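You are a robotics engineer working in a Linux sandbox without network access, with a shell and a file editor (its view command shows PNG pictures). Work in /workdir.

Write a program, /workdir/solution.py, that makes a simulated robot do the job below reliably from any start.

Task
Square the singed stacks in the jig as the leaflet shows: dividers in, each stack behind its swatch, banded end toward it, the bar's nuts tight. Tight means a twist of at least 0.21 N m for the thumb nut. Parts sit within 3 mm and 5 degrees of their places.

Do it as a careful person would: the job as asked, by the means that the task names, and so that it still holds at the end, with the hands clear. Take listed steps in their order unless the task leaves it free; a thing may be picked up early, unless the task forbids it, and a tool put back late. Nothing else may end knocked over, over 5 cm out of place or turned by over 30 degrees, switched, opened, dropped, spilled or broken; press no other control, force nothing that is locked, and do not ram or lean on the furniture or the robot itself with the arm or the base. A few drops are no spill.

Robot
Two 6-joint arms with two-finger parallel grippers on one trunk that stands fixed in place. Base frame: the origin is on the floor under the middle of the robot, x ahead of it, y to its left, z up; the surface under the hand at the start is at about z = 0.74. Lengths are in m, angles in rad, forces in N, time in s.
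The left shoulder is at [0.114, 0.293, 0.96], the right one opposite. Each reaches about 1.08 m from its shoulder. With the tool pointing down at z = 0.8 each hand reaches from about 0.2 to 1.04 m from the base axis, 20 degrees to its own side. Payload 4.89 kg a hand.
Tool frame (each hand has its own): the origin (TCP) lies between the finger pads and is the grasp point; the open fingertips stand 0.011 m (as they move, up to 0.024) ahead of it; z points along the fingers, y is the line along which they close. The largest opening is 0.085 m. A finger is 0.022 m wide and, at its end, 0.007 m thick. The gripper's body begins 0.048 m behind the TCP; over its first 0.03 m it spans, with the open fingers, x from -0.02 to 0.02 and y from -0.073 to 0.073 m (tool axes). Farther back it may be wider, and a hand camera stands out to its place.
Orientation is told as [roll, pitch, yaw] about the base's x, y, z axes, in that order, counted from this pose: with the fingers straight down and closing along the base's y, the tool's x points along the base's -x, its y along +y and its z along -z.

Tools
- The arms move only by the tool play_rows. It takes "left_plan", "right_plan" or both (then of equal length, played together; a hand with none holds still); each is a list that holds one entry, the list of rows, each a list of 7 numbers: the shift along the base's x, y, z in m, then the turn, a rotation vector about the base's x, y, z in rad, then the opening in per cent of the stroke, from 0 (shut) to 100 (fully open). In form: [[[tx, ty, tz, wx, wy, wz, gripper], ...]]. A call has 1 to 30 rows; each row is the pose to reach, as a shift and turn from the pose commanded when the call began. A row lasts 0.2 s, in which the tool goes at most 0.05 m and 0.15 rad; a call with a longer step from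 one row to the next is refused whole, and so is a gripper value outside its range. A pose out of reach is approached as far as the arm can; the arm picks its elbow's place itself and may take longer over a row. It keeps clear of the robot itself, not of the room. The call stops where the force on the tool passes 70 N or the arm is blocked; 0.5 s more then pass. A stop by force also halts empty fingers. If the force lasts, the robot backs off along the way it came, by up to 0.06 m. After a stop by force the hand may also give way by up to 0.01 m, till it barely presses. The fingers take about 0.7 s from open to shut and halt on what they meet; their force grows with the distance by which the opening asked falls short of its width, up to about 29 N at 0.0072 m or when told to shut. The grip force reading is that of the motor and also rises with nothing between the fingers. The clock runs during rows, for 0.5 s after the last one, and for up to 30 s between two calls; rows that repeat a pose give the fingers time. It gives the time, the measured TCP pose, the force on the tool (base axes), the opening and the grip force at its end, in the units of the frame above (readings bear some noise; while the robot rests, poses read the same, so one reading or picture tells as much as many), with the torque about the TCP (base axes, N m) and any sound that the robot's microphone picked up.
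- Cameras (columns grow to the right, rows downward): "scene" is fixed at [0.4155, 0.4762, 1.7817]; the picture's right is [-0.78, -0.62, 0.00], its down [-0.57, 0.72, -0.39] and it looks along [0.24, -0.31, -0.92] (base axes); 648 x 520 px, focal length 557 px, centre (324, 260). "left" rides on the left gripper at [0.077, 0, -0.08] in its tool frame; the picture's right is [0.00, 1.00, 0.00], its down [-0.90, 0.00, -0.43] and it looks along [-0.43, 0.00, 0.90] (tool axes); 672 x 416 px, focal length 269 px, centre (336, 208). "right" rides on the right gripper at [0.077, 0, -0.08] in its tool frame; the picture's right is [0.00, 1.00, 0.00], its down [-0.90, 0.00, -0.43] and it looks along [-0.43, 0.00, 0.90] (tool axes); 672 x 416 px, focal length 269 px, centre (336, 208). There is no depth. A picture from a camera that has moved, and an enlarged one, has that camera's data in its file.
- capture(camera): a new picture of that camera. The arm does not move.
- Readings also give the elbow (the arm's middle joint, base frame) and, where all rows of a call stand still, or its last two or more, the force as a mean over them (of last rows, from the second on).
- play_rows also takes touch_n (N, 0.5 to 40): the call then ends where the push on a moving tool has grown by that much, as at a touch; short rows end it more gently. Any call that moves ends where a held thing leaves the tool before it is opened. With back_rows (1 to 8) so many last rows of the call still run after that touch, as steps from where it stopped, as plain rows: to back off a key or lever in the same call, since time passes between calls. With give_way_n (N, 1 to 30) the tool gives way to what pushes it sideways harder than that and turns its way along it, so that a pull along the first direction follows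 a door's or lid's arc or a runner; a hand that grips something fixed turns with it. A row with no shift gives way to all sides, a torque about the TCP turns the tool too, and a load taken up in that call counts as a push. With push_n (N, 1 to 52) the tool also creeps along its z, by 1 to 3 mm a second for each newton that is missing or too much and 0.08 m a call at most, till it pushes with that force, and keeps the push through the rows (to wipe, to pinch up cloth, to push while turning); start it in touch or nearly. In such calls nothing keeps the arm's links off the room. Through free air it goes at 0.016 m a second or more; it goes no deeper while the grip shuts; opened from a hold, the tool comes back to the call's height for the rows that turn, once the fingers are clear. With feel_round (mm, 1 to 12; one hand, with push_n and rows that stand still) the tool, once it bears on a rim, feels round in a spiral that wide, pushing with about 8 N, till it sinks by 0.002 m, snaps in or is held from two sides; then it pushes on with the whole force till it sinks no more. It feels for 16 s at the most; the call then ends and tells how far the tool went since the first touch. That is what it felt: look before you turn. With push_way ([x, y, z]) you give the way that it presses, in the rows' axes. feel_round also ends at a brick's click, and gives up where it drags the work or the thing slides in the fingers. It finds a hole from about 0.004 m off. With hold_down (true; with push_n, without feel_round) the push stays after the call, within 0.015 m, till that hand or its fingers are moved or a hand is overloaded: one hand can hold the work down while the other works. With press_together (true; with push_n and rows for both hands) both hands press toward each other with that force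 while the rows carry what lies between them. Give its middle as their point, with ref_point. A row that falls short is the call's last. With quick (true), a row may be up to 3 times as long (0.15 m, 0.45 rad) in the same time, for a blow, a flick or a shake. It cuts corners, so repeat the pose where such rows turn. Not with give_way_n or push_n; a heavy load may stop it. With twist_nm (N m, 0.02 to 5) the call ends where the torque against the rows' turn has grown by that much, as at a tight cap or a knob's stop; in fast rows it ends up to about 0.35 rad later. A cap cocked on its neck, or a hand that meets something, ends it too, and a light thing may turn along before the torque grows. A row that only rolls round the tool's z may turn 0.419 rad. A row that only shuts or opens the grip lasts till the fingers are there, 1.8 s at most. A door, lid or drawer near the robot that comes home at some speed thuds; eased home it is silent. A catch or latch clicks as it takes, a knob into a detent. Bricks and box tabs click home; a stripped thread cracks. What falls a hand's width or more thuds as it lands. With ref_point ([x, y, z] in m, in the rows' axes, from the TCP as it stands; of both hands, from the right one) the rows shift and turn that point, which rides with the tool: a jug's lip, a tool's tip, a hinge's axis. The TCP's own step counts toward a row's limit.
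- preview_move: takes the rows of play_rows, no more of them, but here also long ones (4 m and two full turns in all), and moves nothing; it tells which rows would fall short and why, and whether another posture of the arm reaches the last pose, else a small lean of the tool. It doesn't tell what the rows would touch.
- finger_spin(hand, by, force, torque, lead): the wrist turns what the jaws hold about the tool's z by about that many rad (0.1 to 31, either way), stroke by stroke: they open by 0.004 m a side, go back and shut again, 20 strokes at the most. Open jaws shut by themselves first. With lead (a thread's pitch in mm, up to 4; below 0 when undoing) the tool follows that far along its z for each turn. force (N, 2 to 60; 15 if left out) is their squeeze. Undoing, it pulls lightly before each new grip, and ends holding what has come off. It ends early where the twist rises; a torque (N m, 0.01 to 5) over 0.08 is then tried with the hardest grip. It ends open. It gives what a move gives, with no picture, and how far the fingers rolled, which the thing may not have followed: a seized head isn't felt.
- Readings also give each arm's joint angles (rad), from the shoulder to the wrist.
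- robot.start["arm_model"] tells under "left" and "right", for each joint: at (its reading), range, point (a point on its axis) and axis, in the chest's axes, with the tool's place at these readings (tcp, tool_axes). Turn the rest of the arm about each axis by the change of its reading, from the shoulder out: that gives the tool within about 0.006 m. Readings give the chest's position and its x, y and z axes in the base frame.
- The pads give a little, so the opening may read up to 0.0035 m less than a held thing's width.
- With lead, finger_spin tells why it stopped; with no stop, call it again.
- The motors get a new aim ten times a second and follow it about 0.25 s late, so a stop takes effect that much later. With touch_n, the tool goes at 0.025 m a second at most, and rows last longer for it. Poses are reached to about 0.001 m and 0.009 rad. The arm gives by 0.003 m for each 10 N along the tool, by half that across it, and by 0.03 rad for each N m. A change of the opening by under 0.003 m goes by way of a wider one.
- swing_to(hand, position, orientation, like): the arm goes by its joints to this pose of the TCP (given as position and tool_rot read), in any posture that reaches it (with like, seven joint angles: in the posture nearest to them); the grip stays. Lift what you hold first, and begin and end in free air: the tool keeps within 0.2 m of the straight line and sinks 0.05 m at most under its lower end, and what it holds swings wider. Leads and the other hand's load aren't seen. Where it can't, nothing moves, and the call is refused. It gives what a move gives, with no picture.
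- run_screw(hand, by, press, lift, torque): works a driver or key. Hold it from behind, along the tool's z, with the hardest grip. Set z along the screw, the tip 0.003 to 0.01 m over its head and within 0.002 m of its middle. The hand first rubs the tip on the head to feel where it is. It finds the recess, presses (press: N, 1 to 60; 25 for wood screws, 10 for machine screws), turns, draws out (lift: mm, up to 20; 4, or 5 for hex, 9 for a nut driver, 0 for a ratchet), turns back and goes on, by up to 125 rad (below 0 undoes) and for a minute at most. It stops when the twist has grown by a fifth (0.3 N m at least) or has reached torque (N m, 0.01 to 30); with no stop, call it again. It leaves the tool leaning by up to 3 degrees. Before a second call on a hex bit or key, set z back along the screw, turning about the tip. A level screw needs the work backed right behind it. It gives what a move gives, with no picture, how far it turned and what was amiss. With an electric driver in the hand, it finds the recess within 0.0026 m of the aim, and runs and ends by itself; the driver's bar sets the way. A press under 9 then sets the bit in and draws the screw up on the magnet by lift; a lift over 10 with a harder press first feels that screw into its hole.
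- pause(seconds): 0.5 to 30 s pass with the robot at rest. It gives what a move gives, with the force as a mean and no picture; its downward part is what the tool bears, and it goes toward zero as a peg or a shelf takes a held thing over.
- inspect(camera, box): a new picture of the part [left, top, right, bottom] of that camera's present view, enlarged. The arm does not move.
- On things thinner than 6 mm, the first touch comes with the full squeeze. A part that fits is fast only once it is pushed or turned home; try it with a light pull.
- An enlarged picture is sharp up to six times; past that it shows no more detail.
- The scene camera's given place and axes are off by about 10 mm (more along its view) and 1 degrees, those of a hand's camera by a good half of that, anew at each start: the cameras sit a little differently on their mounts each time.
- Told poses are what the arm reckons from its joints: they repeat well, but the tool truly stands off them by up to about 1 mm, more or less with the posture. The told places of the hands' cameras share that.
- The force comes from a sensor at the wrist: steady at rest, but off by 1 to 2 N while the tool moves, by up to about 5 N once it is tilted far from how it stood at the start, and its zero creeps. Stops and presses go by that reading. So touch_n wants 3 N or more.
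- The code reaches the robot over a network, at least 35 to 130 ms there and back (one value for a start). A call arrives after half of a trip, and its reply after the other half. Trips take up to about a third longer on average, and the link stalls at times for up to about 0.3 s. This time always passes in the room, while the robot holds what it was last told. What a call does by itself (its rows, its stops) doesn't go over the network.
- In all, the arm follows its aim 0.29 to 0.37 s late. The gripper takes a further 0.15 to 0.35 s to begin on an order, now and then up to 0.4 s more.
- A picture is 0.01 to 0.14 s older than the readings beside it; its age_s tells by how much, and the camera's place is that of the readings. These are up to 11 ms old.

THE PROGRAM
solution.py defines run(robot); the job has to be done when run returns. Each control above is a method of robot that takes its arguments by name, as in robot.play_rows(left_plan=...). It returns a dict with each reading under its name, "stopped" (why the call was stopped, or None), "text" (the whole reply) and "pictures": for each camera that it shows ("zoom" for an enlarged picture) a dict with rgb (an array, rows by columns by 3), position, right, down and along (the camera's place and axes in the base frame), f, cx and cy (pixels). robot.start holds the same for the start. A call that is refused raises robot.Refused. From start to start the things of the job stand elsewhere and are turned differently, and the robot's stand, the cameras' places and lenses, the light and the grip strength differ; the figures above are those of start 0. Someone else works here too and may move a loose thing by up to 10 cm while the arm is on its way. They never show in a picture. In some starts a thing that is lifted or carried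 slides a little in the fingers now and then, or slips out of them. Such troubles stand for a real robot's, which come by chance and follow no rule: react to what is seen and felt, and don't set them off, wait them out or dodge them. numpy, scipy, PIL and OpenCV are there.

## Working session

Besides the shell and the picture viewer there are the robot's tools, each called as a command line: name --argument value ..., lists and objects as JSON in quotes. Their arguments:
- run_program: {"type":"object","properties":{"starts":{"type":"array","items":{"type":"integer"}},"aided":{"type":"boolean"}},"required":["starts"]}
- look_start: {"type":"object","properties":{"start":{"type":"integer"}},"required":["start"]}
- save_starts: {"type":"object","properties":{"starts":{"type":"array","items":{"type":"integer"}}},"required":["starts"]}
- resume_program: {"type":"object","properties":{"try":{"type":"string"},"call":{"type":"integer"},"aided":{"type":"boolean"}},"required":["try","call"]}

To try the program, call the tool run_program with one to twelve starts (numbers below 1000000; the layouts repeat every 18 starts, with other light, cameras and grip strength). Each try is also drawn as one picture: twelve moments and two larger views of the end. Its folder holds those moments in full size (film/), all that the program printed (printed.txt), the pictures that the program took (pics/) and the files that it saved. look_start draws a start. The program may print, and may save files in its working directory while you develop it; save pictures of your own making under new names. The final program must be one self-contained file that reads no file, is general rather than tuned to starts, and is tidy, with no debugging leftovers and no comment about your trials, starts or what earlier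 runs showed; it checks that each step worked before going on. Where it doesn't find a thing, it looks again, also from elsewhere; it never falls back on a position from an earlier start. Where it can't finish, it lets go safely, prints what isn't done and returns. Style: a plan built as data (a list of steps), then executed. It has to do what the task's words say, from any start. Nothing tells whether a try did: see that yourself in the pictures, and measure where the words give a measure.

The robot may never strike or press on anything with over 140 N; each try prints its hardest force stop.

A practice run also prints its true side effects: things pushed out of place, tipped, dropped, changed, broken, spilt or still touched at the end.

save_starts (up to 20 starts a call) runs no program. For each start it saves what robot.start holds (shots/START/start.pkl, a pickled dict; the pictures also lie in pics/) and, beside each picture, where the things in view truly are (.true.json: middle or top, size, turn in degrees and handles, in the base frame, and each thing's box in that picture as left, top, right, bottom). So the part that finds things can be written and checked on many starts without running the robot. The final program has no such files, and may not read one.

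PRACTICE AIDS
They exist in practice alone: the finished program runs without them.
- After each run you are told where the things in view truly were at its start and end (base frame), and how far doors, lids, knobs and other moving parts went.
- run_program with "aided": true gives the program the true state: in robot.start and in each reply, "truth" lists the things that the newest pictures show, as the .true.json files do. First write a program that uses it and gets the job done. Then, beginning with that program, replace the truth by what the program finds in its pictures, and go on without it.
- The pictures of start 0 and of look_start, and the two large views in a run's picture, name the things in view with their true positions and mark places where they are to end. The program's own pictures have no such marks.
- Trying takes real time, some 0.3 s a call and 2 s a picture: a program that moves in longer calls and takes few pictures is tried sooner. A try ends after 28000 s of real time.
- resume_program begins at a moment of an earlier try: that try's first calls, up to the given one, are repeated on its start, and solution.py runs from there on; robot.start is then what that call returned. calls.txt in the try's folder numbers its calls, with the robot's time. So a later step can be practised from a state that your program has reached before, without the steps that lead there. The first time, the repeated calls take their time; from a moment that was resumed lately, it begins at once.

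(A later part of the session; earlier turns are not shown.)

```bash
cd /workdir; ls; wc -l src/*; cat build.sh; cat src/00_head.py src/10_shapes.py
```

```text
bak
build.sh
dev
pics
runs
shots
solution.py
src
start0
tmp
   121 src/00_head.py
   259 src/10_shapes.py
   491 src/20_vision.py
   140 src/25_hunt.py
   121 src/30_arm.py
   250 src/40_plan.py
    76 src/45_route.py
   600 src/50_job.py
  2058 total
#!/bin/sh
cd /workdir
if [ "$1" = final ]; then cat src/[0-9]*.py > solution.py; else cat src/[0-9]*.py dev/debug.py $1 > solution.py; fi
python3 -c "import ast;ast.parse(open('solution.py').read())" && wc -l solution.py
"""Squares the singed stacks in the jig: dividers, stacks, clamp bar, thumb nuts.

The left arm does the work. Things are found by matching their shapes to the
edges and colours in its camera's pictures. Poses are 4 x 4 matrices in the
base frame; lengths are in m and angles in rad unless a name says otherwise.
"""
import contextlib
import functools
import itertools
from dataclasses import dataclass, field, replace

import cv2
import numpy as np
from scipy.ndimage import maximum_filter1d
from scipy.spatial import ConvexHull
from scipy.spatial.transform import Rotation

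MM = 0.001
DEG = np.pi / 180
TABLE_Z = 0.74
BOARD, GUIDES = 8.5 * MM, 20.5 * MM
UP = np.array([0.0, 0.0, 1.0])


class Setback(Exception):
    """An attempt went wrong in a way that a fresh look and a new attempt may mend."""


class GiveUp(Exception):
    """The job cannot be carried on."""


# ---------------------------------------------------------------- geometry

def pose(position=(0, 0, 0), rotation=None):
    matrix = np.eye(4)
    matrix[:3, 3] = position
    if rotation is not None:
        matrix[:3, :3] = rotation
    return matrix


def shift(x=0.0, y=0.0, z=0.0):
    return pose((x, y, z))


def turn(x=0.0, y=0.0, z=0.0):
    return pose(rotation=Rotation.from_rotvec([x, y, z]).as_matrix())


def inverse(matrix):
    return pose(-matrix[:3, 3] @ matrix[:3, :3], matrix[:3, :3].T)


def raised(matrix, height):
    """The same pose at this height, unless it is higher already."""
    return shift(z=max(height - matrix[2, 3], 0)) @ matrix


def carry(matrix, points):
    return np.asarray(points) @ matrix[:3, :3].T + matrix[:3, 3]


def carry_each(matrices, points):
    """The points as each of many poses carries them."""
    return points @ matrices[:, :3, :3].transpose(0, 2, 1) + matrices[:, None, :3, 3]


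def rotvec(matrix):
    return Rotation.from_matrix(matrix[:3, :3]).as_rotvec()


def twist(vector):
    """The pose given by a shift (first three numbers) and a rotation vector."""
    return shift(*vector[:3]) @ turn(*vector[3:])


def twists(vectors):
    places = np.tile(np.eye(4), (len(vectors), 1, 1))
    places[:, :3, 3], places[:, :3, :3] = vectors[:, :3], Rotation.from_rotvec(vectors[:, 3:]).as_matrix()
    return places


def about(point, motions):
    """The motions, made about this point instead of the origin."""
    return shift(*point) @ motions @ shift(*-np.asarray(point))


def untwist(matrix):
    return np.r_[matrix[:3, 3], rotvec(matrix)]


def heading(matrix):
    return np.arctan2(matrix[1, 0], matrix[0, 0])


def upright(matrix):
    return matrix[2, 2] > np.cos(3 * DEG)


def unit(vectors):
    return vectors / np.maximum(np.linalg.norm(vectors, axis=-1, keepdims=True), 1e-12)


def wrap(angle):
    return (angle + np.pi) % (2 * np.pi) - np.pi


def depth_inside(outline, points):
    """How far inside a convex outline on the level the points lie."""
    return -(points[..., :2] @ outline.equations[:, :2].T + outline.equations[:, 2]).max(-1)


def span(half, step):
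    count = int(round(half / step))
    return np.arange(-count, count + 1) * step


POINTING_DOWN = pose(rotation=np.diag([-1.0, 1.0, -1.0]))


# ------------------------------------------------- shapes (drawn up in mm)

def block(*ranges):
    return np.array(list(itertools.product(*ranges)), float)


def ring(x, y, z, radius, sides=16):
    angles = np.arange(sides) * 2 * np.pi / sides
    radius = radius / np.cos(np.pi / sides) ** 0.67
    return np.c_[x + radius * np.cos(angles), y + radius * np.sin(angles), np.full(sides, z)]


def post(x, y, zs, radius):
    return np.vstack([ring(x, y, z, radius, 8) for z in zs])


def chain(corners):
    return list(zip(corners[:-1], corners[1:]))


def loop(corners):
    return chain([*corners, corners[0]])


def frame(xs, ys, z):
    return loop([(xs[0], ys[0], z), (xs[1], ys[0], z), (xs[1], ys[1], z), (xs[0], ys[1], z)])


def uprights(xs, ys, zs):
    return [((x, y, zs[0]), (x, y, zs[1])) for x in xs for y in ys]


def along(segments, step):
    """Points spread along the segments, and the segments' directions there."""
    points, tangents = [], []
    for start, end in np.array(segments, float):
        count = max(1, int(np.linalg.norm(end - start) / step))
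        points.append(start + np.outer((np.arange(count) + 0.5) / count, end - start))
        tangents.append(np.tile(unit(end - start), (count, 1)))
    return np.vstack(points) * MM, np.vstack(tangents)


def skin(clouds, step):
    """Points about a step apart on the hulls of the clouds."""
    points = []
    for cloud in clouds:
        for triangle in cloud[ConvexHull(cloud).simplices]:
            count = int(1.5 * np.linalg.norm(triangle - np.roll(triangle, 1, 0), axis=1).max() / step) + 1
            shares = np.indices((count + 1, count + 1)).reshape(2, -1).T / count
            shares = shares[shares.sum(1) < 1.0001]
            points.append(np.c_[shares, 1 - shares.sum(1)] @ triangle)
    points = np.vstack(clouds + points)
    return points[np.unique(np.floor(points / step), axis=0, return_index=True)[1]] * MM


class Solids:
    """Convex pieces, for telling what they hide and how near a point comes to them."""

    def __init__(self, clouds):
        self.clouds, self.corners = [cloud * MM for cloud in clouds], np.vstack(clouds) * MM
        faces = [np.unique(ConvexHull(cloud * MM).equations.round(7), axis=0) for cloud in clouds]
        most = max(map(len, faces))
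        self.planes = np.array([np.resize(face, (most, 4)) for face in faces], np.float32)

    def heights(self, points):
        points = np.asarray(points, np.float32)
        return np.tensordot(points, self.planes[..., :3], (-1, -1)) + self.planes[..., 3]

    def distance(self, points):
        return self.heights(points).max(-1).min(-1)

    def hide(self, points, eye, skin):
        """Which points the pieces, grown by skin, hide from the eye."""
        near, far = self.heights(points) - skin, self.heights(eye) - skin
        with np.errstate(all="ignore"):
            cut = near / (near - far)
        enter = np.where((near > 0) & (far <= 0), cut, 0).max(-1)
        leave = np.where((near <= 0) & (far > 0), cut, 1).min(-1)
        return ((enter < leave) & ~((near > 0) & (far > 0)).any(-1)).any(-1)


class Shape:
    """Solid pieces, coloured spots, and edges: on top, at the sides, underneath, and those that show only from aside."""

    def __init__(self, name, clouds, spots, top_edges, side_edges, under_edges=(), faint_edges=(), step=3.0, period=360):
        self.name, self.period, self.reversible = name, period, period == 180
        self.solids, self.skin = Solids(clouds), skin(clouds, 3 * step)
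        self.edges = along(top_edges + side_edges, step)
        self.upended_edges = along([*top_edges, *side_edges, *under_edges], step)
        self.all_edges = along([*top_edges, *side_edges, *under_edges, *faint_edges], step)
        self.outline = along(top_edges, 4 * step)
        self.spots = np.array(spots, float) * MM
        self.low, self.high = self.solids.corners.min(0), self.solids.corners.max(0)
        self.middle = (self.low + self.high) / 2
        lattice = block(*np.linspace(self.low, self.high, 9)[1:-1].T)
        self.core = np.vstack([lattice[self.solids.distance(lattice) < 0], self.spots - (0, 0, 3 * MM)])

    def edges_at(self, place):
        return self.edges if place[2, 2] > 0.9 else self.upended_edges if place[2, 2] < -0.9 else self.all_edges


PITCH, SLOT, FLOOR, WALL, SHOULDER, STUD_TIP = 52.45, 16.95, 12.4, 55.4, 120.0, 150.0
BAYS = [-1.5 * PITCH, -0.5 * PITCH, 0.5 * PITCH, 1.5 * PITCH]
SLOTS = [-PITCH, 0.0, PITCH]
STUDS = [(-123.0, -4.0), (123.0, -4.0)]
HUB = 5.5


def jig_shape():
    """x runs from stud to stud, the swatches are on the -y wall, z = 0 is the table."""
    base, brim = ((-136.8, 136.8), (-103, 103)), WALL - 2
    clouds = [block(*base, (0, FLOOR))]
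    top = [edge for edge in frame(*base, FLOOR) if edge[0][0] == edge[1][0]]
    other = [edge for edge in frame(*base, FLOOR) if edge not in top]
    spots = [(x, y, FLOOR) for x in (-50, 0, 50) for y in (-40, 0, 40)]
    for side in (-1, 1):
        clouds.append(block((side * 96.4, side * 108.4), (-103, 103), (FLOOR, brim)))
        top += [((side * 96.4, -90, brim), (side * 96.4, 90, brim)),
                ((side * 106.4, -100, WALL), (side * 106.4, 100, WALL))]
        spots += [(side * 102, y, WALL) for y in (-80, -40, 40, 80)]
        for bay in BAYS:
            xs, ys = (bay - (PITCH - SLOT) / 2, bay + (PITCH - SLOT) / 2), (side * 91, side * 103)
            clouds.append(block(xs, ys, (FLOOR, brim)))
            other += uprights([x for x in xs if abs(x) < 90], ys, (FLOOR, brim))
            if side > 0:
                top += [edge for edge in frame(xs, ys, brim) if abs(edge[0][0] + edge[1][0]) < 180]
                spots.append((bay, 97, WALL))
    for bay in BAYS:
        top += frame((bay - 14.05, bay + 14.05), (-101, -93), WALL + 0.2)
        other += loop([(bay + x, -103.8, z) for x, z in ((-14, 21.4), (14, 21.4), (14, 51.1), (-14, 51.1))])
    for x, y in STUDS:
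        clouds += [post(x, y, (FLOOR, SHOULDER), 7.8), post(x, y, (SHOULDER, STUD_TIP - 1), 4)]
        top += loop(ring(x, y, SHOULDER, 8, 8))
        other += loop(ring(x, y, STUD_TIP, 3, 8))
    return Shape("jig", clouds, spots, top, other)


def divider_shape():
    """x is the thickness, y the length, z = 0 the foot."""
    xs, ys = (-8, 8), (-103, 103)
    return Shape("divider", [block(xs, ys, (0, 69.8))], [(0, y, 69.8) for y in range(-96, 97, 16)], frame(xs, ys, 69.8),
                 frame(xs, ys, 0) + uprights(xs, ys, (0, 69.8)), step=2.5, period=180)


STACK_SIDE = [(-83.2, 0), (-88.9, 83.8), (-60.5, 89.7), (-32.6, 103.5), (-2.9, 105.7), (55.9, 75.8), (87.9, 29.9),
              (88.9, 15.9), (61.1, 0), (30.7, 19.6), (2.0, 21.8), (-26.8, 18.8), (-55.2, 11.8)]


def stack_shape():
    """x is the thickness, y the length with the band toward -y, z = 0 the feet."""
    half = 16.05
    pieces = [(0, 1, 2, 12), (12, 2, 3, 11), (11, 3, 4, 10), (10, 4, 5, 9), (9, 5, 6, 7, 8)]
    clouds = [np.array([(x, *STACK_SIDE[i]) for x in (-half, half) for i in piece]) for piece in pieces]
    top, other = [], []
    for x in (-half, half):
        corners = [(x, *corner) for corner in STACK_SIDE]
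        top += chain(corners[1:7])
        other += chain(corners[6:] + corners[:2])
    across = [((-half, *corner), (half, *corner)) for corner in STACK_SIDE]
    spots = along(chain([(0, *corner) for corner in STACK_SIDE[3:7]]) + [((0, -85, 84), (0, -62, 89))], 10)[0]
    return Shape("stack", clouds, spots / MM, top + [across[1], across[6]], other + [across[i] for i in (0, 5, 7)],
                 [across[8]], step=2.5)


def bar_shape():
    """x is the width, y the length, z = 0 the underside."""
    def face(z):
        return ([((x, -131, z), (x, 131, z)) for x in (-13.95, 13.95)] + [((-9, y, z), (9, y, z)) for y in (-136.85, 136.85)]
                + loop(ring(0, -123, z, 5.1, 12)) + loop(ring(0, 123, z, 5.1, 12)))

    return Shape("bar", [block((-14, 14), (-137, 137), (0, 14))], [(0, y, 14) for y in range(-110, 111, 20)],
                 face(14), [], face(0), period=180)


def nut_shape():
    """A knurled disc on top of a short hub; z = 0 is the hub's face."""
    def circles(*levels):
        return [edge for z, radius in levels for edge in loop(ring(0, 0, z, radius, round(1.5 * radius) + 3))]

    return Shape("nut", [post(0, 0, (HUB, 16.5), 14.5), post(0, 0, (0, HUB), 8.5)], ring(0, 0, 16.5, 9, 8),
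                 circles((16.5, 14), (16.5, 4.3)), [], circles((HUB, 14), (0, 4.3)), circles((0, 8.5)), step=2.0, period=1)


def leaflet_shape():
    """A card that leans back from its foot at -y."""
    def on_face(x, part):
        return x, -96.5 + 149.5 * part, 4.5 + 263.5 * part

    face = [on_face(-210, 0), on_face(210, 0), on_face(210, 1), on_face(-210, 1)]
    return Shape("leaflet", [np.array(face + [(-210, 96.5, 0), (210, 96.5, 0)])], [on_face(0, 0.3)],
                 chain([on_face(-210, 0.6), *face[:2], on_face(210, 0.6)]),
                 chain([on_face(210, 0.6), *face[2:], on_face(-210, 0.6)]), step=6)


def snag_shape():
    """Whatever a fingertip has met: a block just ahead of it."""
    xs, ys = (-11, 11), (-4, 4)
    return Shape("snag", [block(xs, ys, (0, 5))], [(0, 0, 0)], frame(xs, ys, 0), [])


JIG, DIVIDER, STACK, BAR, NUT = jig_shape(), divider_shape(), stack_shape(), bar_shape(), nut_shape()
LEAFLET, SNAG = leaflet_shape(), snag_shape()


def finger_reach(opening):
    """How far the fingertips stand ahead of the TCP at this opening."""
    return np.interp(opening, [0, 0.018, 0.035, 0.051, 0.07, 0.085], [24, 23.7, 22.8, 20.7, 16.2, 10.8]) * MM


def finger_pieces(opening):
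    """Pads, finger backs, knuckles and links in the tool's frame, in mm."""
    inner, tip = opening / MM / 2, finger_reach(opening) / MM
    elbow = np.interp(opening, [0.018, 0.085], [-69, -89])
    clouds = []
    for side in (-1, 1):
        outlines = [(11, [(inner, tip), (inner + 8, tip), (inner, tip - 38), (inner + 8, tip - 38)]),
                    (7.5, [(inner + 8, tip - 6), (inner + 14.5, tip - 6), (inner + 8, tip - 42), (inner + 14.5, tip - 42)]),
                    (14, [(inner + 2, tip - 38), (inner + 14.5, tip - 39), (inner + 31, tip - 45), (inner + 33, tip - 52),
                          (68, elbow), (62, elbow - 7), (20, -85), (inner + 1, tip - 48)])]
        clouds += [np.array([(x, side * y, z) for x in (-half, half) for y, z in outline]) for half, outline in outlines]
    return clouds


PALM = block((-19, 19), (-32, 32), (-85, -49))
HAND_BODY = skin([PALM, post(0, 0, (-85, -150), 39), post(0, 0, (-150, -220), 47),
                  block((30, 97), (-24, 24), (-120, -100)), block((60, 97), (-24, 24), (-120, -76)),
                  block((-58, -30), (-20, 20), (-123, -84))], 7)
JOINT_BALL = skin([np.vstack([ring(0, 0, -60 * np.sin(angle), 60 * np.cos(angle)) for angle in (0, 0.5, 1, 1.45)])], 20)


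@functools.lru_cache
def hand_points(*openings_mm):
    """Points on the hand, in the tool's frame, with the fingers at each of these openings."""
    return np.vstack([skin(finger_pieces(opening * MM), 4) for opening in openings_mm] + [HAND_BODY])


@dataclass(eq=False)
class Thing:
    shape: Shape
    colour: str
    pose: np.ndarray
    seat: np.ndarray = None

    def __str__(self):
        return f"{self.colour} {self.shape.name}"

    @property
    def middle(self):
        return carry(self.pose, self.shape.middle)

    @property
    def corners(self):
        return carry(self.pose, self.shape.solids.corners)

    def distance_from(self, place):
        """How far its farthest corner is from where it would be at another pose."""
        return np.linalg.norm(self.corners - carry(place, self.shape.solids.corners), axis=1).max()
```

```bash
cd /workdir; cat src/50_job.py | head -520
```

```text
# --------------------------------------------------------------------- job

PARTS = [(DIVIDER, "red")] * 3 + [(STACK, colour) for colour in ("blue", "brown", "black", "grey")] \
    + [(NUT, "brass")] * 2 + [(BAR, "steel")]
LOOK_Z = 1.06
PARKED = shift(0.34, -0.38, 1.15) @ POINTING_DOWN
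# Distance and bearing (degrees) from the shoulder.
LOOKOUTS = [(0.52, -5), (0.76, 5), (0.74, -22), (0.58, -52), (0.55, -32)]
MORE_LOOKOUTS = [(0.66, -58), (0.4, -40), (0.66, -38), (0.79, -8), (0.65, 22)]
# Yaw, pitch and roll in degrees.
SIDES = [(-135, 10, 0), (-80, -20, 0), (-45, 25, 0), (0, 0, 22), (45, -15, 0), (120, 15, 0)]
# How far over its seat a thing meets the first thing that guides it in.
MOUTHS = {DIVIDER: (WALL - FLOOR) * MM, STACK: DIVIDER.high[2], BAR: (STUD_TIP - SHOULDER) * MM,
          NUT: (STUD_TIP - SHOULDER) * MM - BAR.high[2]}
# Where to aim in one try after another: mm across and along the seat.
AIMS = {DIVIDER: [(0, 0), (0, 0), (1, 0), (-1, 0)], STACK: [(0, 0), (0, 0), (1.5, 0), (-1.5, 0)], NUT: [(0, 0)] * 3,
        BAR: [(0, 0), (0, 0), (0, 2.5), (0, -2.5), (0, 5), (0, -5)]}
THREAD_PITCH_MM, TIGHT_NM = 1.25, 0.3


class Job:
    """What is known of the table, and the steps of the work."""

    def __init__(self, robot):
        self.robot = robot
        self.arm, self.idle = Arm(robot, "left"), Arm(robot, "right")
        self.camera = Camera(inverse(self.arm.pose) @ camera_pose(robot.start["pictures"]["left"]))
        self.mounts, self.first_pictures = [], {}
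        self.things, self.snags, self.bays = [], [], {}
        self.jig = self.outline = self.ground = None
        self.move = self.held = self.in_hand = self.origin = None

    @property
    def table(self):
        return self.jig.pose[2, 3]

    @property
    def parts(self):
        return [thing for thing in self.things if thing.shape in MOUTHS]

    def obstacles(self, *left_out):
        """The things, with some more room in front of the leaflet."""
        guards = [replace(thing, pose=thing.pose @ shift(side, -15 * MM)) for thing in self.things if thing.shape is LEAFLET
                  for side in (-15 * MM, 15 * MM)]
        return without(self.things, *left_out) + guards

    # ---- moving and looking

    def load_points(self):
        """Points on the load, in the tool's frame, allowing for some tilt in the fingers."""
        return carry_each(nudges(about_y=[-3 * DEG, 3 * DEG]) @ self.in_hand, self.held.shape.skin).reshape(-1, 3)

    def clear_heights(self, route):
        """For each tool pose, the TCP's height at which the arm and its load clear everything.

        A load is carried low. The empty hand keeps above any standing part, wherever that may be.
        """
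        if not self.things:
            return np.full(len(route), LOOK_Z)
        terrain = Terrain(self.obstacles(self.held), self.table + (GUIDES if self.held else BOARD + STACK.high[2]))
        body = hand_points(*(5 * round(opening / 0.005) for opening in (self.arm.width, max(self.arm.opening, 0.015))))
        if self.held:
            body = np.vstack([body, self.load_points()])
        joints = [(self.arm.posture(tool)[2][:, None] + JOINT_BALL).reshape(-1, 3) for tool in route]
        return np.array([tool[2, 3] + terrain.shortfall(np.vstack([carry(tool, body), balls]), 14)
                         for tool, balls in zip(route, joints)])

    def travel(self, goal):
        """Goes straight up, across over whatever stands between, and straight down to a tool pose."""
        start, pace = self.arm.pose, 2 if self.held else 4
        if self.held and np.linalg.norm((goal - start)[:2, 3]) > 0.04:
            terrain = Terrain(self.obstacles(self.held), self.table + GUIDES)
            route = Detour(self.arm, start, goal, self.load_points(), terrain, self.outline, self.table).route()
        else:
            route = [start] + self.arm.route(start, goal, 0.21)
        heights = arch(np.maximum(maximum_filter1d(self.clear_heights(route), 2 * pace + 1), [tool[2, 3] for tool in route]))
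        steps = np.arange(len(route))
        heights = (heights - 24 * MM / pace * np.abs(steps[:, None] - steps)).max(1)
        across = [self.arm.within_reach(raised(route[step], heights[step])) for step in [*steps[:-1:pace], -1]]
        self.arm.follow(self.arm.route(start, across[0], pace / 4) + across + self.arm.route(across[-1], goal, pace / 4))

    def look(self, zoom=1.0):
        if zoom == 1:
            picture = self.robot.capture(camera="left")["pictures"]["left"]
        else:
            centre = np.array([self.robot.start["pictures"]["left"][name] for name in ("cx", "cy")])
            box = np.r_[centre - centre / zoom, centre + centre / zoom].round().astype(int).tolist()
            picture = self.robot.inspect(camera="left", box=box)["pictures"]["zoom"]
        return View(picture, self.camera, self.arm.width)

    def look_at(self, target, yaw, pitch=10 * DEG, roll=0.0, height=LOOK_Z, zoom=1.0):
        """Takes a picture centred on a point, leaning outward as far as the arm's reach asks."""
        outward = unit(np.cross(target - self.arm.base, UP))
        for lean in np.arange(0, 60, 5) * DEG:
            tool = turn(*(outward * lean)) @ turn(z=yaw) @ turn(x=roll) @ turn(y=pitch) @ POINTING_DOWN
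            _, _, sightline, eye = (tool @ self.camera.mount)[:3].T
            tool[:3, 3] = target - eye + sightline * (height + eye[2] - target[2]) / min(sightline[2], -0.3)
            if self.arm.reaches(tool, 0.02):
                self.travel(tool)
                break
        return self.look(zoom)

    def look_closely(self, thing):
        """Views of a thing from three sides."""
        bearing = np.arctan2(*(thing.middle - self.arm.base)[1::-1])
        return [self.look_at(thing.middle, bearing + side, pitch, zoom=1.5) for side, pitch in ((-1.6, 0), (0, 0.2), (1.6, 0))]

    def look_round(self, lookouts):
        views = []
        for distance, bearing in lookouts:
            self.travel(shift(*self.arm.base[:2], 1.15) @ turn(z=bearing * DEG) @ shift(x=distance) @ POINTING_DOWN)
            view = self.look()
            view.earlier = self.first_pictures.get((distance, bearing))
            self.first_pictures.setdefault((distance, bearing), view.rgb)
            self.mounts.append(untwist(inverse(self.camera.mount) @ inverse(self.arm.pose) @ view.told))
            views.append(view)
        return views

    def cells(self, centre=None, radius=1.1):
        """Places on the table to search: round a centre, or all within the arm's reach."""
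        cells = block(span(radius, 7 * MM), span(radius, 7 * MM))
        cells = cells[np.linalg.norm(cells, axis=1) < radius] + (self.arm.base if centre is None else centre)[:2]
        return cells[cells[:, 0] > 0.2]

    # ---- finding things at the start

    def survey(self):
        """Clears the idle arm away, finds the jig, calibrates the camera on it, and finds the parts."""
        if self.outline:
            return
        self.things, self.mounts, self.camera.error = [], [], pose()
        self.idle.move(raised(self.idle.pose, PARKED[2, 3]))
        self.idle.move(PARKED)
        views = self.look_round(LOOKOUTS)
        self.camera.mount = self.camera.mount @ twist(np.mean(self.mounts, 0))
        self.camera.grey = grey_of(views)
        close_views = self.find_jig(views) or self.find_jig(self.look_round(MORE_LOOKOUTS))
        if not close_views:
            raise Setback("the jig is not to be seen")
        self.read_swatches(close_views)
        seen = self.note_leaflet(views + close_views)
        missing = self.find_parts(PARTS, views, self.cells(self.jig.middle, 0.56))
        if missing or not seen:
            views += self.look_round(MORE_LOOKOUTS)
            self.note_leaflet(views + close_views)
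            for shape, colour in self.find_parts(missing, views, self.cells()):
                raise Setback(f"a {colour} {shape.name} is not to be seen")
        self.outline = ConvexHull(np.vstack([thing.corners for thing in self.things])[:, :2])

    def find_jig(self, views):
        """Finds the jig and calibrates the camera on it. Returns the close views taken, if that worked."""
        stances = [shift(z=TABLE_Z + rise) for rise in span(15 * MM, 15 * MM)]
        guesses = [(sight(Thing(JIG, "wooden", place @ turn(z=angle)), view, 15 * MM), view) for view in views
                   for place in search(JIG, "wooden", [view], self.cells(), stances, 1) for angle in (0, np.pi)]
        if not guesses:
            return None
        (jig, _), _ = max(guesses, key=lambda guess: guess[0][1] * len(guess[1].visible_edges(guess[0][0], [])[0]))
        target = np.r_[jig.pose[:2, 3], TABLE_Z + 0.04]
        close_views = [self.look_at(target, *np.multiply(side, DEG), zoom=1.5) for side in SIDES]
        results = []
        for angle in (0, np.pi):
            self.camera.error = pose()
            guess = Thing(JIG, "wooden", shift(*target[:2], TABLE_Z) @ turn(z=heading(jig.pose) + angle))
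            results.append((np.median(calibrate(guess, close_views + views)), guess, self.camera.error))
        share, self.jig, self.camera.error = max(results, key=lambda result: result[0])
        if share < 0.6:
            self.camera.error = pose()
            return None
        self.things.append(self.jig)
        return close_views

    def read_swatches(self, views):
        """Tells from the swatches' colours which stack belongs in which bay."""
        def match(colour, bay):
            spots = carry(self.jig.pose, block(bay + span(9, 3), [-97], [WALL + 0.2]) * MM)
            marks = [view.likeness(colour)[rows[shown], columns[shown]] for view in views
                     for rows, columns, shown in [view.lookup(view.project(spots))]]
            return np.concatenate(marks).mean()

        colours = [colour for shape, colour in PARTS if shape is STACK]
        matches = {(colour, bay): match(colour, bay) for colour in colours for bay in BAYS}
        order = max(itertools.permutations(colours), key=lambda order: sum(matches[pair] for pair in zip(order, BAYS)))
        self.bays = dict(zip(order, BAYS))

    def note_leaflet(self, views):
        """Notes where the leaflet stands, so as to keep clear of it. Tells whether the views show it."""
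        others = [thing for thing in self.things if thing.shape is not LEAFLET]
        if leaflet := find_leaflet(views, self.jig, others):
            self.things = others + [leaflet]
        return leaflet is not None

    def find_parts(self, wanted, views, cells):
        """Adds the wanted things that the views show; returns those that they do not."""
        missing, candidates = [], {}
        for shape, colour in wanted:
            if (shape, colour) not in candidates:
                stances = [shift(z=self.table + rise) for rise in (0, BOARD)]
                candidates[shape, colour] = detect(shape, colour, views, cells, self.things, stances)
            found = [thing for sureness, thing in candidates[shape, colour]
                     if sureness > SURE and thing not in self.things and not overlaps(thing, self.things)]
            self.things += found[:1]
            missing += [] if found else [(shape, colour)]
        return missing

    # ---- finding things again after a setback

    def take_stock(self):
        """Looks over the whole table and finds whatever is not where it was."""
        def doubtful(thing):
            handled = self.move is not None and thing is self.move.thing
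            return handled or certainty(thing, views, self.things) < (SURE if thing.seat is None else SURE / 2)

        views = self.look_round(LOOKOUTS)
        views += self.follow_jig(views)
        self.note_leaflet(views)
        lost = sorted(filter(doubtful, self.parts), key=lambda thing: thing.seat is not None)
        for lookouts, radius in (([], 0.3), (MORE_LOOKOUTS, 0.7)):
            views += self.look_round(lookouts if lost else [])
            for thing in list(lost):
                others = [other for other in without(self.things, thing) if other not in lost or other.seat is not None]
                if not doubtful(thing) or self.find_again(thing, views, others, radius):
                    lost.remove(thing)
        for thing in lost:
            if thing.seat is None:
                raise GiveUp(f"the {thing} is not to be found on the table")
        self.ground = Ground(views, self.things, self.outline, self.table)

    def follow_jig(self, views):
        """Finds where the jig and all that is seated in it are now. Returns the close views taken."""
        jig, before = self.jig, self.jig.pose
        finds = [(certainty(jig, views, self.things), jig)]
        if finds[0][0] < SURE:
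            finds += [find for find in detect(JIG, jig.colour, views, self.cells(jig.middle, 0.16), [], [shift(z=self.table)])
                      if abs(heading(inverse(before) @ find[1].pose)) < 1]
        copy = Thing(JIG, jig.colour, max(finds, key=lambda find: find[0])[1].pose)
        close_views = self.look_closely(copy)
        for _ in range(2):
            for thing in [jig] + [part for part in self.parts if part.seat is not None]:
                thing.pose = copy.pose @ inverse(before) @ thing.pose
            before = copy.pose
            fit(copy, close_views, without(self.things, jig))
        return close_views

    def find_again(self, thing, views, known, radius):
        """Hunts for a thing, and notes whether it is in a seat. Tells whether it was found."""
        finds = Hunt(thing, views, known, self.table).run(self.cells(thing.middle, radius), thing.pose)
        if not finds:
            return False
        guess, close_views = finds[0][1], self.look_closely(finds[0][1])
        finds = Hunt(guess, close_views, known, self.table).run(self.cells(guess.middle, 0.12), guess.pose)
        if not finds or finds[0][0] < SURE:
            return False
        thing.pose, was_seated, thing.seat = finds[0][1].pose, thing.seat is not None, None
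        for seat in self.seats(thing):
            distance, angle = self.misfit(thing, seat)
            if distance < 4.5 * MM and angle < 4 * DEG and (was_seated or thing.shape is not NUT and self.sits(thing, seat, close_views)):
                thing.seat = seat
        return True

    # ---- seats

    def seats(self, thing):
        """The free poses, in the jig's frame, in which a thing may end."""
        if thing.shape is STACK:
            return [shift(self.bays[thing.colour] * MM, 0, FLOOR * MM)]
        if thing.shape is BAR:
            return [shift(0, STUDS[0][1] * MM, SHOULDER * MM) @ turn(z=side * np.pi / 2) for side in (-1, 1)]
        if thing.shape is DIVIDER:
            seats = [shift(x * MM, 0, FLOOR * MM) @ turn(z=angle) for x in SLOTS for angle in (0, np.pi)]
        else:
            seats = [shift(x * MM, y * MM, SHOULDER * MM + BAR.high[2]) @ turn(z=angle * DEG)
                     for x, y in STUDS for angle in range(0, 360, 30)]
        taken = [other.seat[:3, 3] for other in self.parts if other.shape is thing.shape and other.seat is not None]
        return [seat for seat in seats if not any(np.allclose(seat[:3, 3], place) for place in taken)]

    def misfit(self, thing, seat):
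        """How far a thing is from a seat, in m and in rad."""
        error = inverse(self.jig.pose @ seat) @ thing.pose
        angle = np.arccos(min(error[2, 2], 1)) if thing.shape is NUT else np.linalg.norm(rotvec(error))
        return np.linalg.norm(carry(error, thing.shape.middle) - thing.shape.middle), angle

    def measure(self, thing, seat, views, reach=5 * MM):
        """Fits a thing that should be in a seat, or within reach of it lengthwise. Returns its support."""
        thing.pose = self.jig.pose @ seat
        starts = thing.pose @ nudges(y=span(reach, 5 * MM), z=[0, 5 * MM][:1 + (thing.seat is None)])
        return best_fit(thing, views, self.things, starts, freedom(3, 10, 3, 1.5, 1, 1))

    def sits(self, thing, seat, views):
        """Measures whether a thing sits in a seat."""
        share = self.measure(thing, seat, views)
        distance, angle = self.misfit(thing, seat)
        return share > SURE and distance < 2.8 * MM and angle < 3 * DEG

    def check_seat(self, thing, seat):
        """Looks from two heights, and in doubt from three sides, whether a thing sits in its seat."""
        yaw = np.arctan2(-self.arm.pose[0, 1], self.arm.pose[1, 1])
        for first in (True, False):
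            views = [self.look(), self.look_at(thing.middle, yaw, height=1.02)] if first else self.look_closely(thing)
            self.refit(self.jig, views, STANDING)
            if self.sits(thing, seat, views):
                thing.seat = seat
                return
        raise Setback(f"the {thing} does not sit as it should")

    # ---- planning

    def planner(self, thing, *left_out):
        return Planner(self.arm, thing, self.obstacles(thing, *left_out) + self.snags, self.table, self.ground)

    def plan(self, thing, seats):
        """The next move toward seating a thing: its own, or that of a loose thing that is in its way."""
        seats, core = self.jig.pose @ np.array(seats), carry(thing.pose, thing.shape.core)
        loose = [other for other in without(self.parts, thing) if other.seat is None]
        loose.sort(key=lambda other: other.shape.solids.distance(carry(inverse(other.pose), core)).min())
        for other in loose:
            if Terrain([other]).shortfall(core, 0) > 0 and (move := self.planner(other).move_aside()):
                return move
        if move := self.planner(thing).first_move(thing.pose, seats):
            return move
        if self.snags:
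            self.snags = []
            return self.plan(thing, inverse(self.jig.pose) @ seats)
        for count in (1, 2, 3):
            for blockers in itertools.combinations(loose[:3], count):
                if self.planner(thing, *blockers).first_move(thing.pose, seats):
                    for other in blockers:
                        if move := self.planner(other).move_aside():
                            return move
        raise Setback(f"there is no room to take the {thing}")

    # ---- taking and setting down

    def refit(self, thing, views, leeway):
        """Refits a thing that should be where it was. Tells whether the views show it there."""
        known = thing.pose
        if fit(thing, views, self.things, leeway) * tint(thing, views, self.things) > SURE:
            return True
        thing.pose = known
        return False

    def grasp(self, move):
        """Looks at a thing from close by and shuts the fingers on it. Returns False if the look calls for a new plan."""
        self.move, thing, believed = move, move.thing, move.thing.pose
        tool, opening = believed @ move.grasp.hold, move.grasp.width + PLAY_TO_TAKE
        if upright(believed):
            self.arm.opening = self.arm.STROKE
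            hover = raised(tool, max(*self.clear_heights([tool]), thing.corners[:, 2].max() + 0.06))
        else:
            self.arm.opening = opening
            hover = tool @ shift(z=-STAND_OFF)
        self.travel(hover)
        view, way = self.look(), tool[:3, 3] - hover[:3, 3]
        if not self.refit(thing, [view], STANDING if upright(believed) else freedom(2, 2, 2, 1, 1, 1)):
            raise Setback(f"the {thing} is not where it was")
        if thing.distance_from(believed) > 4 * MM:
            return False
        hover, self.arm.opening = shift(*-way) @ thing.pose @ move.grasp.hold, opening
        self.arm.move(hover, start=view.tool)
        self.arm.grip(opening)
        if self.arm.feel(unit(way), [(np.linalg.norm(way), 5 * MM)], touch=6):
            tips = [shift(0, side * (opening / 2 + 4 * MM), finger_reach(opening)) for side in (-1, 1)]
            self.snags += [Thing(SNAG, "", self.arm.pose @ tip) for tip in tips]
            self.arm.move(hover, stride=0.5)
            raise Setback(f"the fingers met something on their way to the {thing}")
        self.arm.grip(0)
        self.held, self.in_hand, self.origin, self.snags = thing, inverse(move.grasp.hold), thing.pose, []
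        if not self.holds():
            self.let_go()
            raise Setback(f"the fingers did not close on the {thing} as they should")
        return True

    def holds(self):
        return self.held is not None and -5 * MM < self.arm.width - self.move.grasp.width < 3 * MM

    def check_grip(self):
        if not self.holds():
            raise Setback(f"the {self.held} has slipped from the fingers")

    def lift(self):
        low, rise = self.arm.pose, 35 * MM
        if self.arm.reaches(shift(z=rise) @ low) and self.arm.feel(UP, [(rise, 5 * MM)], touch=12) and self.holds():
            self.arm.move(low, stride=0.1)
            self.let_go()
            raise Setback(f"the {self.move.thing} is caught on something")
        self.check_grip()

    def see_load(self):
        """Measures in one picture how the load sits in the fingers. Returns that view."""
        self.check_grip()
        view, thing, axes = self.look(), self.held, inverse(self.in_hand)
        thing.pose = expected = view.tool @ self.in_hand
        skew = 0.3 if abs(axes[0, 1]) > 0.9 or thing.shape is NUT else 2
        leeway = freedom(5, 1, 5, skew, 0.3 if thing.shape is NUT else 3, skew)
        share = fit(thing, [view], self.things, leeway, radii=(1.6, 0.9, 0.6), axes=axes)
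        for least, step, count in ((0.8, 6, 1), (0.6, 4, 8)):
            if share < least:
                steps = span(count * step, step)
                starts = view.tool @ nudges(x=steps * MM, z=steps * MM, about_y=steps * 0.85 * DEG) @ self.in_hand
                if count > 1:
                    starts = starts[np.argsort(-rate(thing, starts, view, view.visible_edges(thing, self.things), 4 * MM))[:12]]
                thing.pose = expected
                share = best_fit(thing, [view], self.things, starts, freedom(15, 1, 15, skew, 10, skew), axes)
        if share < 0.45:
            raise Setback(f"the {thing} is not seen in the fingers")
        self.in_hand = inverse(view.tool) @ thing.pose
        return view

    def line_up(self, goal, rise):
        """Brings the load to rest straight over a goal. Returns the last view of it."""
        over = shift(z=rise) @ goal
        for _ in range(6):
            view = self.see_load()
            miss, tool = self.held.distance_from(over), over @ inverse(self.in_hand)
            if miss < 10 * MM:
                self.arm.move(tool, start=view.tool, stride=0.3)
            elif self.planner(self.held).room_cost(goal, replace(self.move.grasp, hold=inverse(self.in_hand)), 0) < np.inf:
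                self.travel(tool)
            else:
                raise Setback(f"the {self.held} has slid too far in the fingers")
            if miss < 2 * MM:
                return view
        raise Setback(f"the {self.held} keeps sliding in the fingers")

    def height_over(self, goal):
        return (self.arm.pose @ self.in_hand)[2, 3] - goal[2, 3]

    def let_go(self):
        """Opens the fingers a little, draws them clear and opens them fully."""
        thing, had = self.held, self.holds()
        self.arm.grip(max(self.arm.width, self.move.grasp.width if had else 0) + PLAY_TO_LEAVE)
        if thing:
            thing.pose, self.held = self.arm.pose @ self.in_hand, None
        if had and not upright(thing.pose):
            self.arm.move(self.arm.within_reach(self.arm.pose @ shift(z=-STAND_OFF)), stride=0.15)
        here = self.arm.pose
        self.arm.move(self.arm.within_reach(raised(here, max(*self.clear_heights([here]), here[2, 3] + 0.03))), stride=0.4)
        self.arm.grip(self.arm.STROKE)

    def set_down(self, goal):
        """Stands the load on whatever is to bear it at the goal, and lets go."""
        self.line_up(goal, 25 * MM)
        landed = self.arm.feel(-UP, [(20 * MM, 4 * MM), (10 * MM, 0.7 * MM)], touch=4)
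        self.check_grip()
        if not landed or self.height_over(goal) > 5 * MM:
            raise Setback(f"the {self.held} finds no footing")
        self.let_go()

    def insert(self, goal):
        """Lowers the load into its seat, or a nut onto the start of its thread."""
        shape, mouth = self.held.shape, MOUTHS[self.held.shape]
        for offset in AIMS[shape]:
            view = self.line_up(goal @ shift(*np.multiply(offset, MM)), mouth + (5 if shape is NUT else 8) * MM)
            if support(self.jig, [view], self.things) < 0.4:
                raise Setback("the jig is not where it was")
            home = mouth - 3 * MM if shape is NUT else 5 * MM
            if shape is NUT:
                if self.in_hand[2, 2] > -np.cos(4 * DEG) or np.hypot(*carry(self.in_hand, NUT.middle)[:2]) > 3 * MM:
                    raise Setback(f"the {self.held} sits askew in the fingers")
                self.arm.feel(-UP, [(mouth + 2 * MM, 0.7 * MM)], touch=4)
                if self.holds() and self.height_over(goal) > home:
                    self.arm.play([[0] * 6] * 2, push_n=8, feel_round=3)
            else:
                self.arm.feel(-UP, [(16 * MM, 2 * MM), (mouth - 11 * MM, 5 * MM), (6 * MM, 1 * MM)], touch=7)
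            self.check_grip()
            if self.height_over(goal) < home:
                return
        raise Setback(f"the {self.held} does not go into its place")

    def tighten(self):
        """Runs the held nut down its stud until the twist has risen to the torque asked for."""
        nut, self.held = self.held, None
        for _ in range(6):
            stopped = self.arm.call("finger_spin", hand="left", by=31, lead=THREAD_PITCH_MM, torque=TIGHT_NM)
            nut.pose = self.arm.pose @ self.in_hand
            if stopped and "torque" in stopped:
                return
        raise Setback(f"the {nut} does not come tight")

    # ---- the steps of the plan

    def carry_out(self, move, on_stud):
        thing, seat = move.thing, inverse(self.jig.pose) @ move.goal
        if not self.grasp(move):
            return
        if not on_stud:
            self.lift()
            (self.insert if move.final else self.set_down)(move.goal)
        if move.final:
            if thing.shape is NUT:
                self.tighten()
            self.let_go()
            self.check_seat(thing, seat)
        elif fit_resting(thing, self.look_closely(thing), self.things, self.table) < SURE:
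            raise Setback(f"the {thing} did not stay where it was put")

    def fit_parts(self, shape, colour):
        """Seats every part of a kind: first one that has been handled already, else the farthest."""
        for _ in range(20):
            waiting = [thing for thing in self.parts if (thing.shape, thing.colour) == (shape, colour) and thing.seat is None]
            if not waiting:
                return
            thing = max(waiting, key=lambda thing: np.linalg.norm(thing.middle - self.arm.base) + (self.move is not None and thing is self.move.thing))
            studs = [seat for seat in self.seats(thing) for offset in [(inverse(self.jig.pose @ seat) @ thing.pose)[:3, 3]]
                     if shape is NUT and np.hypot(*offset[:2]) < 4 * MM and -4 * MM < offset[2] < MOUTHS[NUT] - 3 * MM]
            move = self.plan(thing, studs or self.seats(thing))
            self.carry_out(move, bool(studs) and move.final)
        raise GiveUp(f"the {colour} {shape.name} does not get to its place")

    def square_up(self):
        """Measures whether the dividers are still flush with the jig's ends, and pushes home any that is not."""
        views = self.look_closely(self.jig)
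        self.refit(self.jig, views, STANDING)
        for divider in [thing for thing in self.parts if thing.shape is DIVIDER]:
            self.measure(divider, divider.seat, views, 25 * MM)
            seat = self.jig.pose @ divider.seat
            jut = (inverse(seat) @ divider.pose)[1, 3]
            if abs(jut) > 2 * MM:
                self.push_home(divider, seat @ turn(z=(jut < 0) * np.pi), abs(jut))
            divider.pose = seat
```

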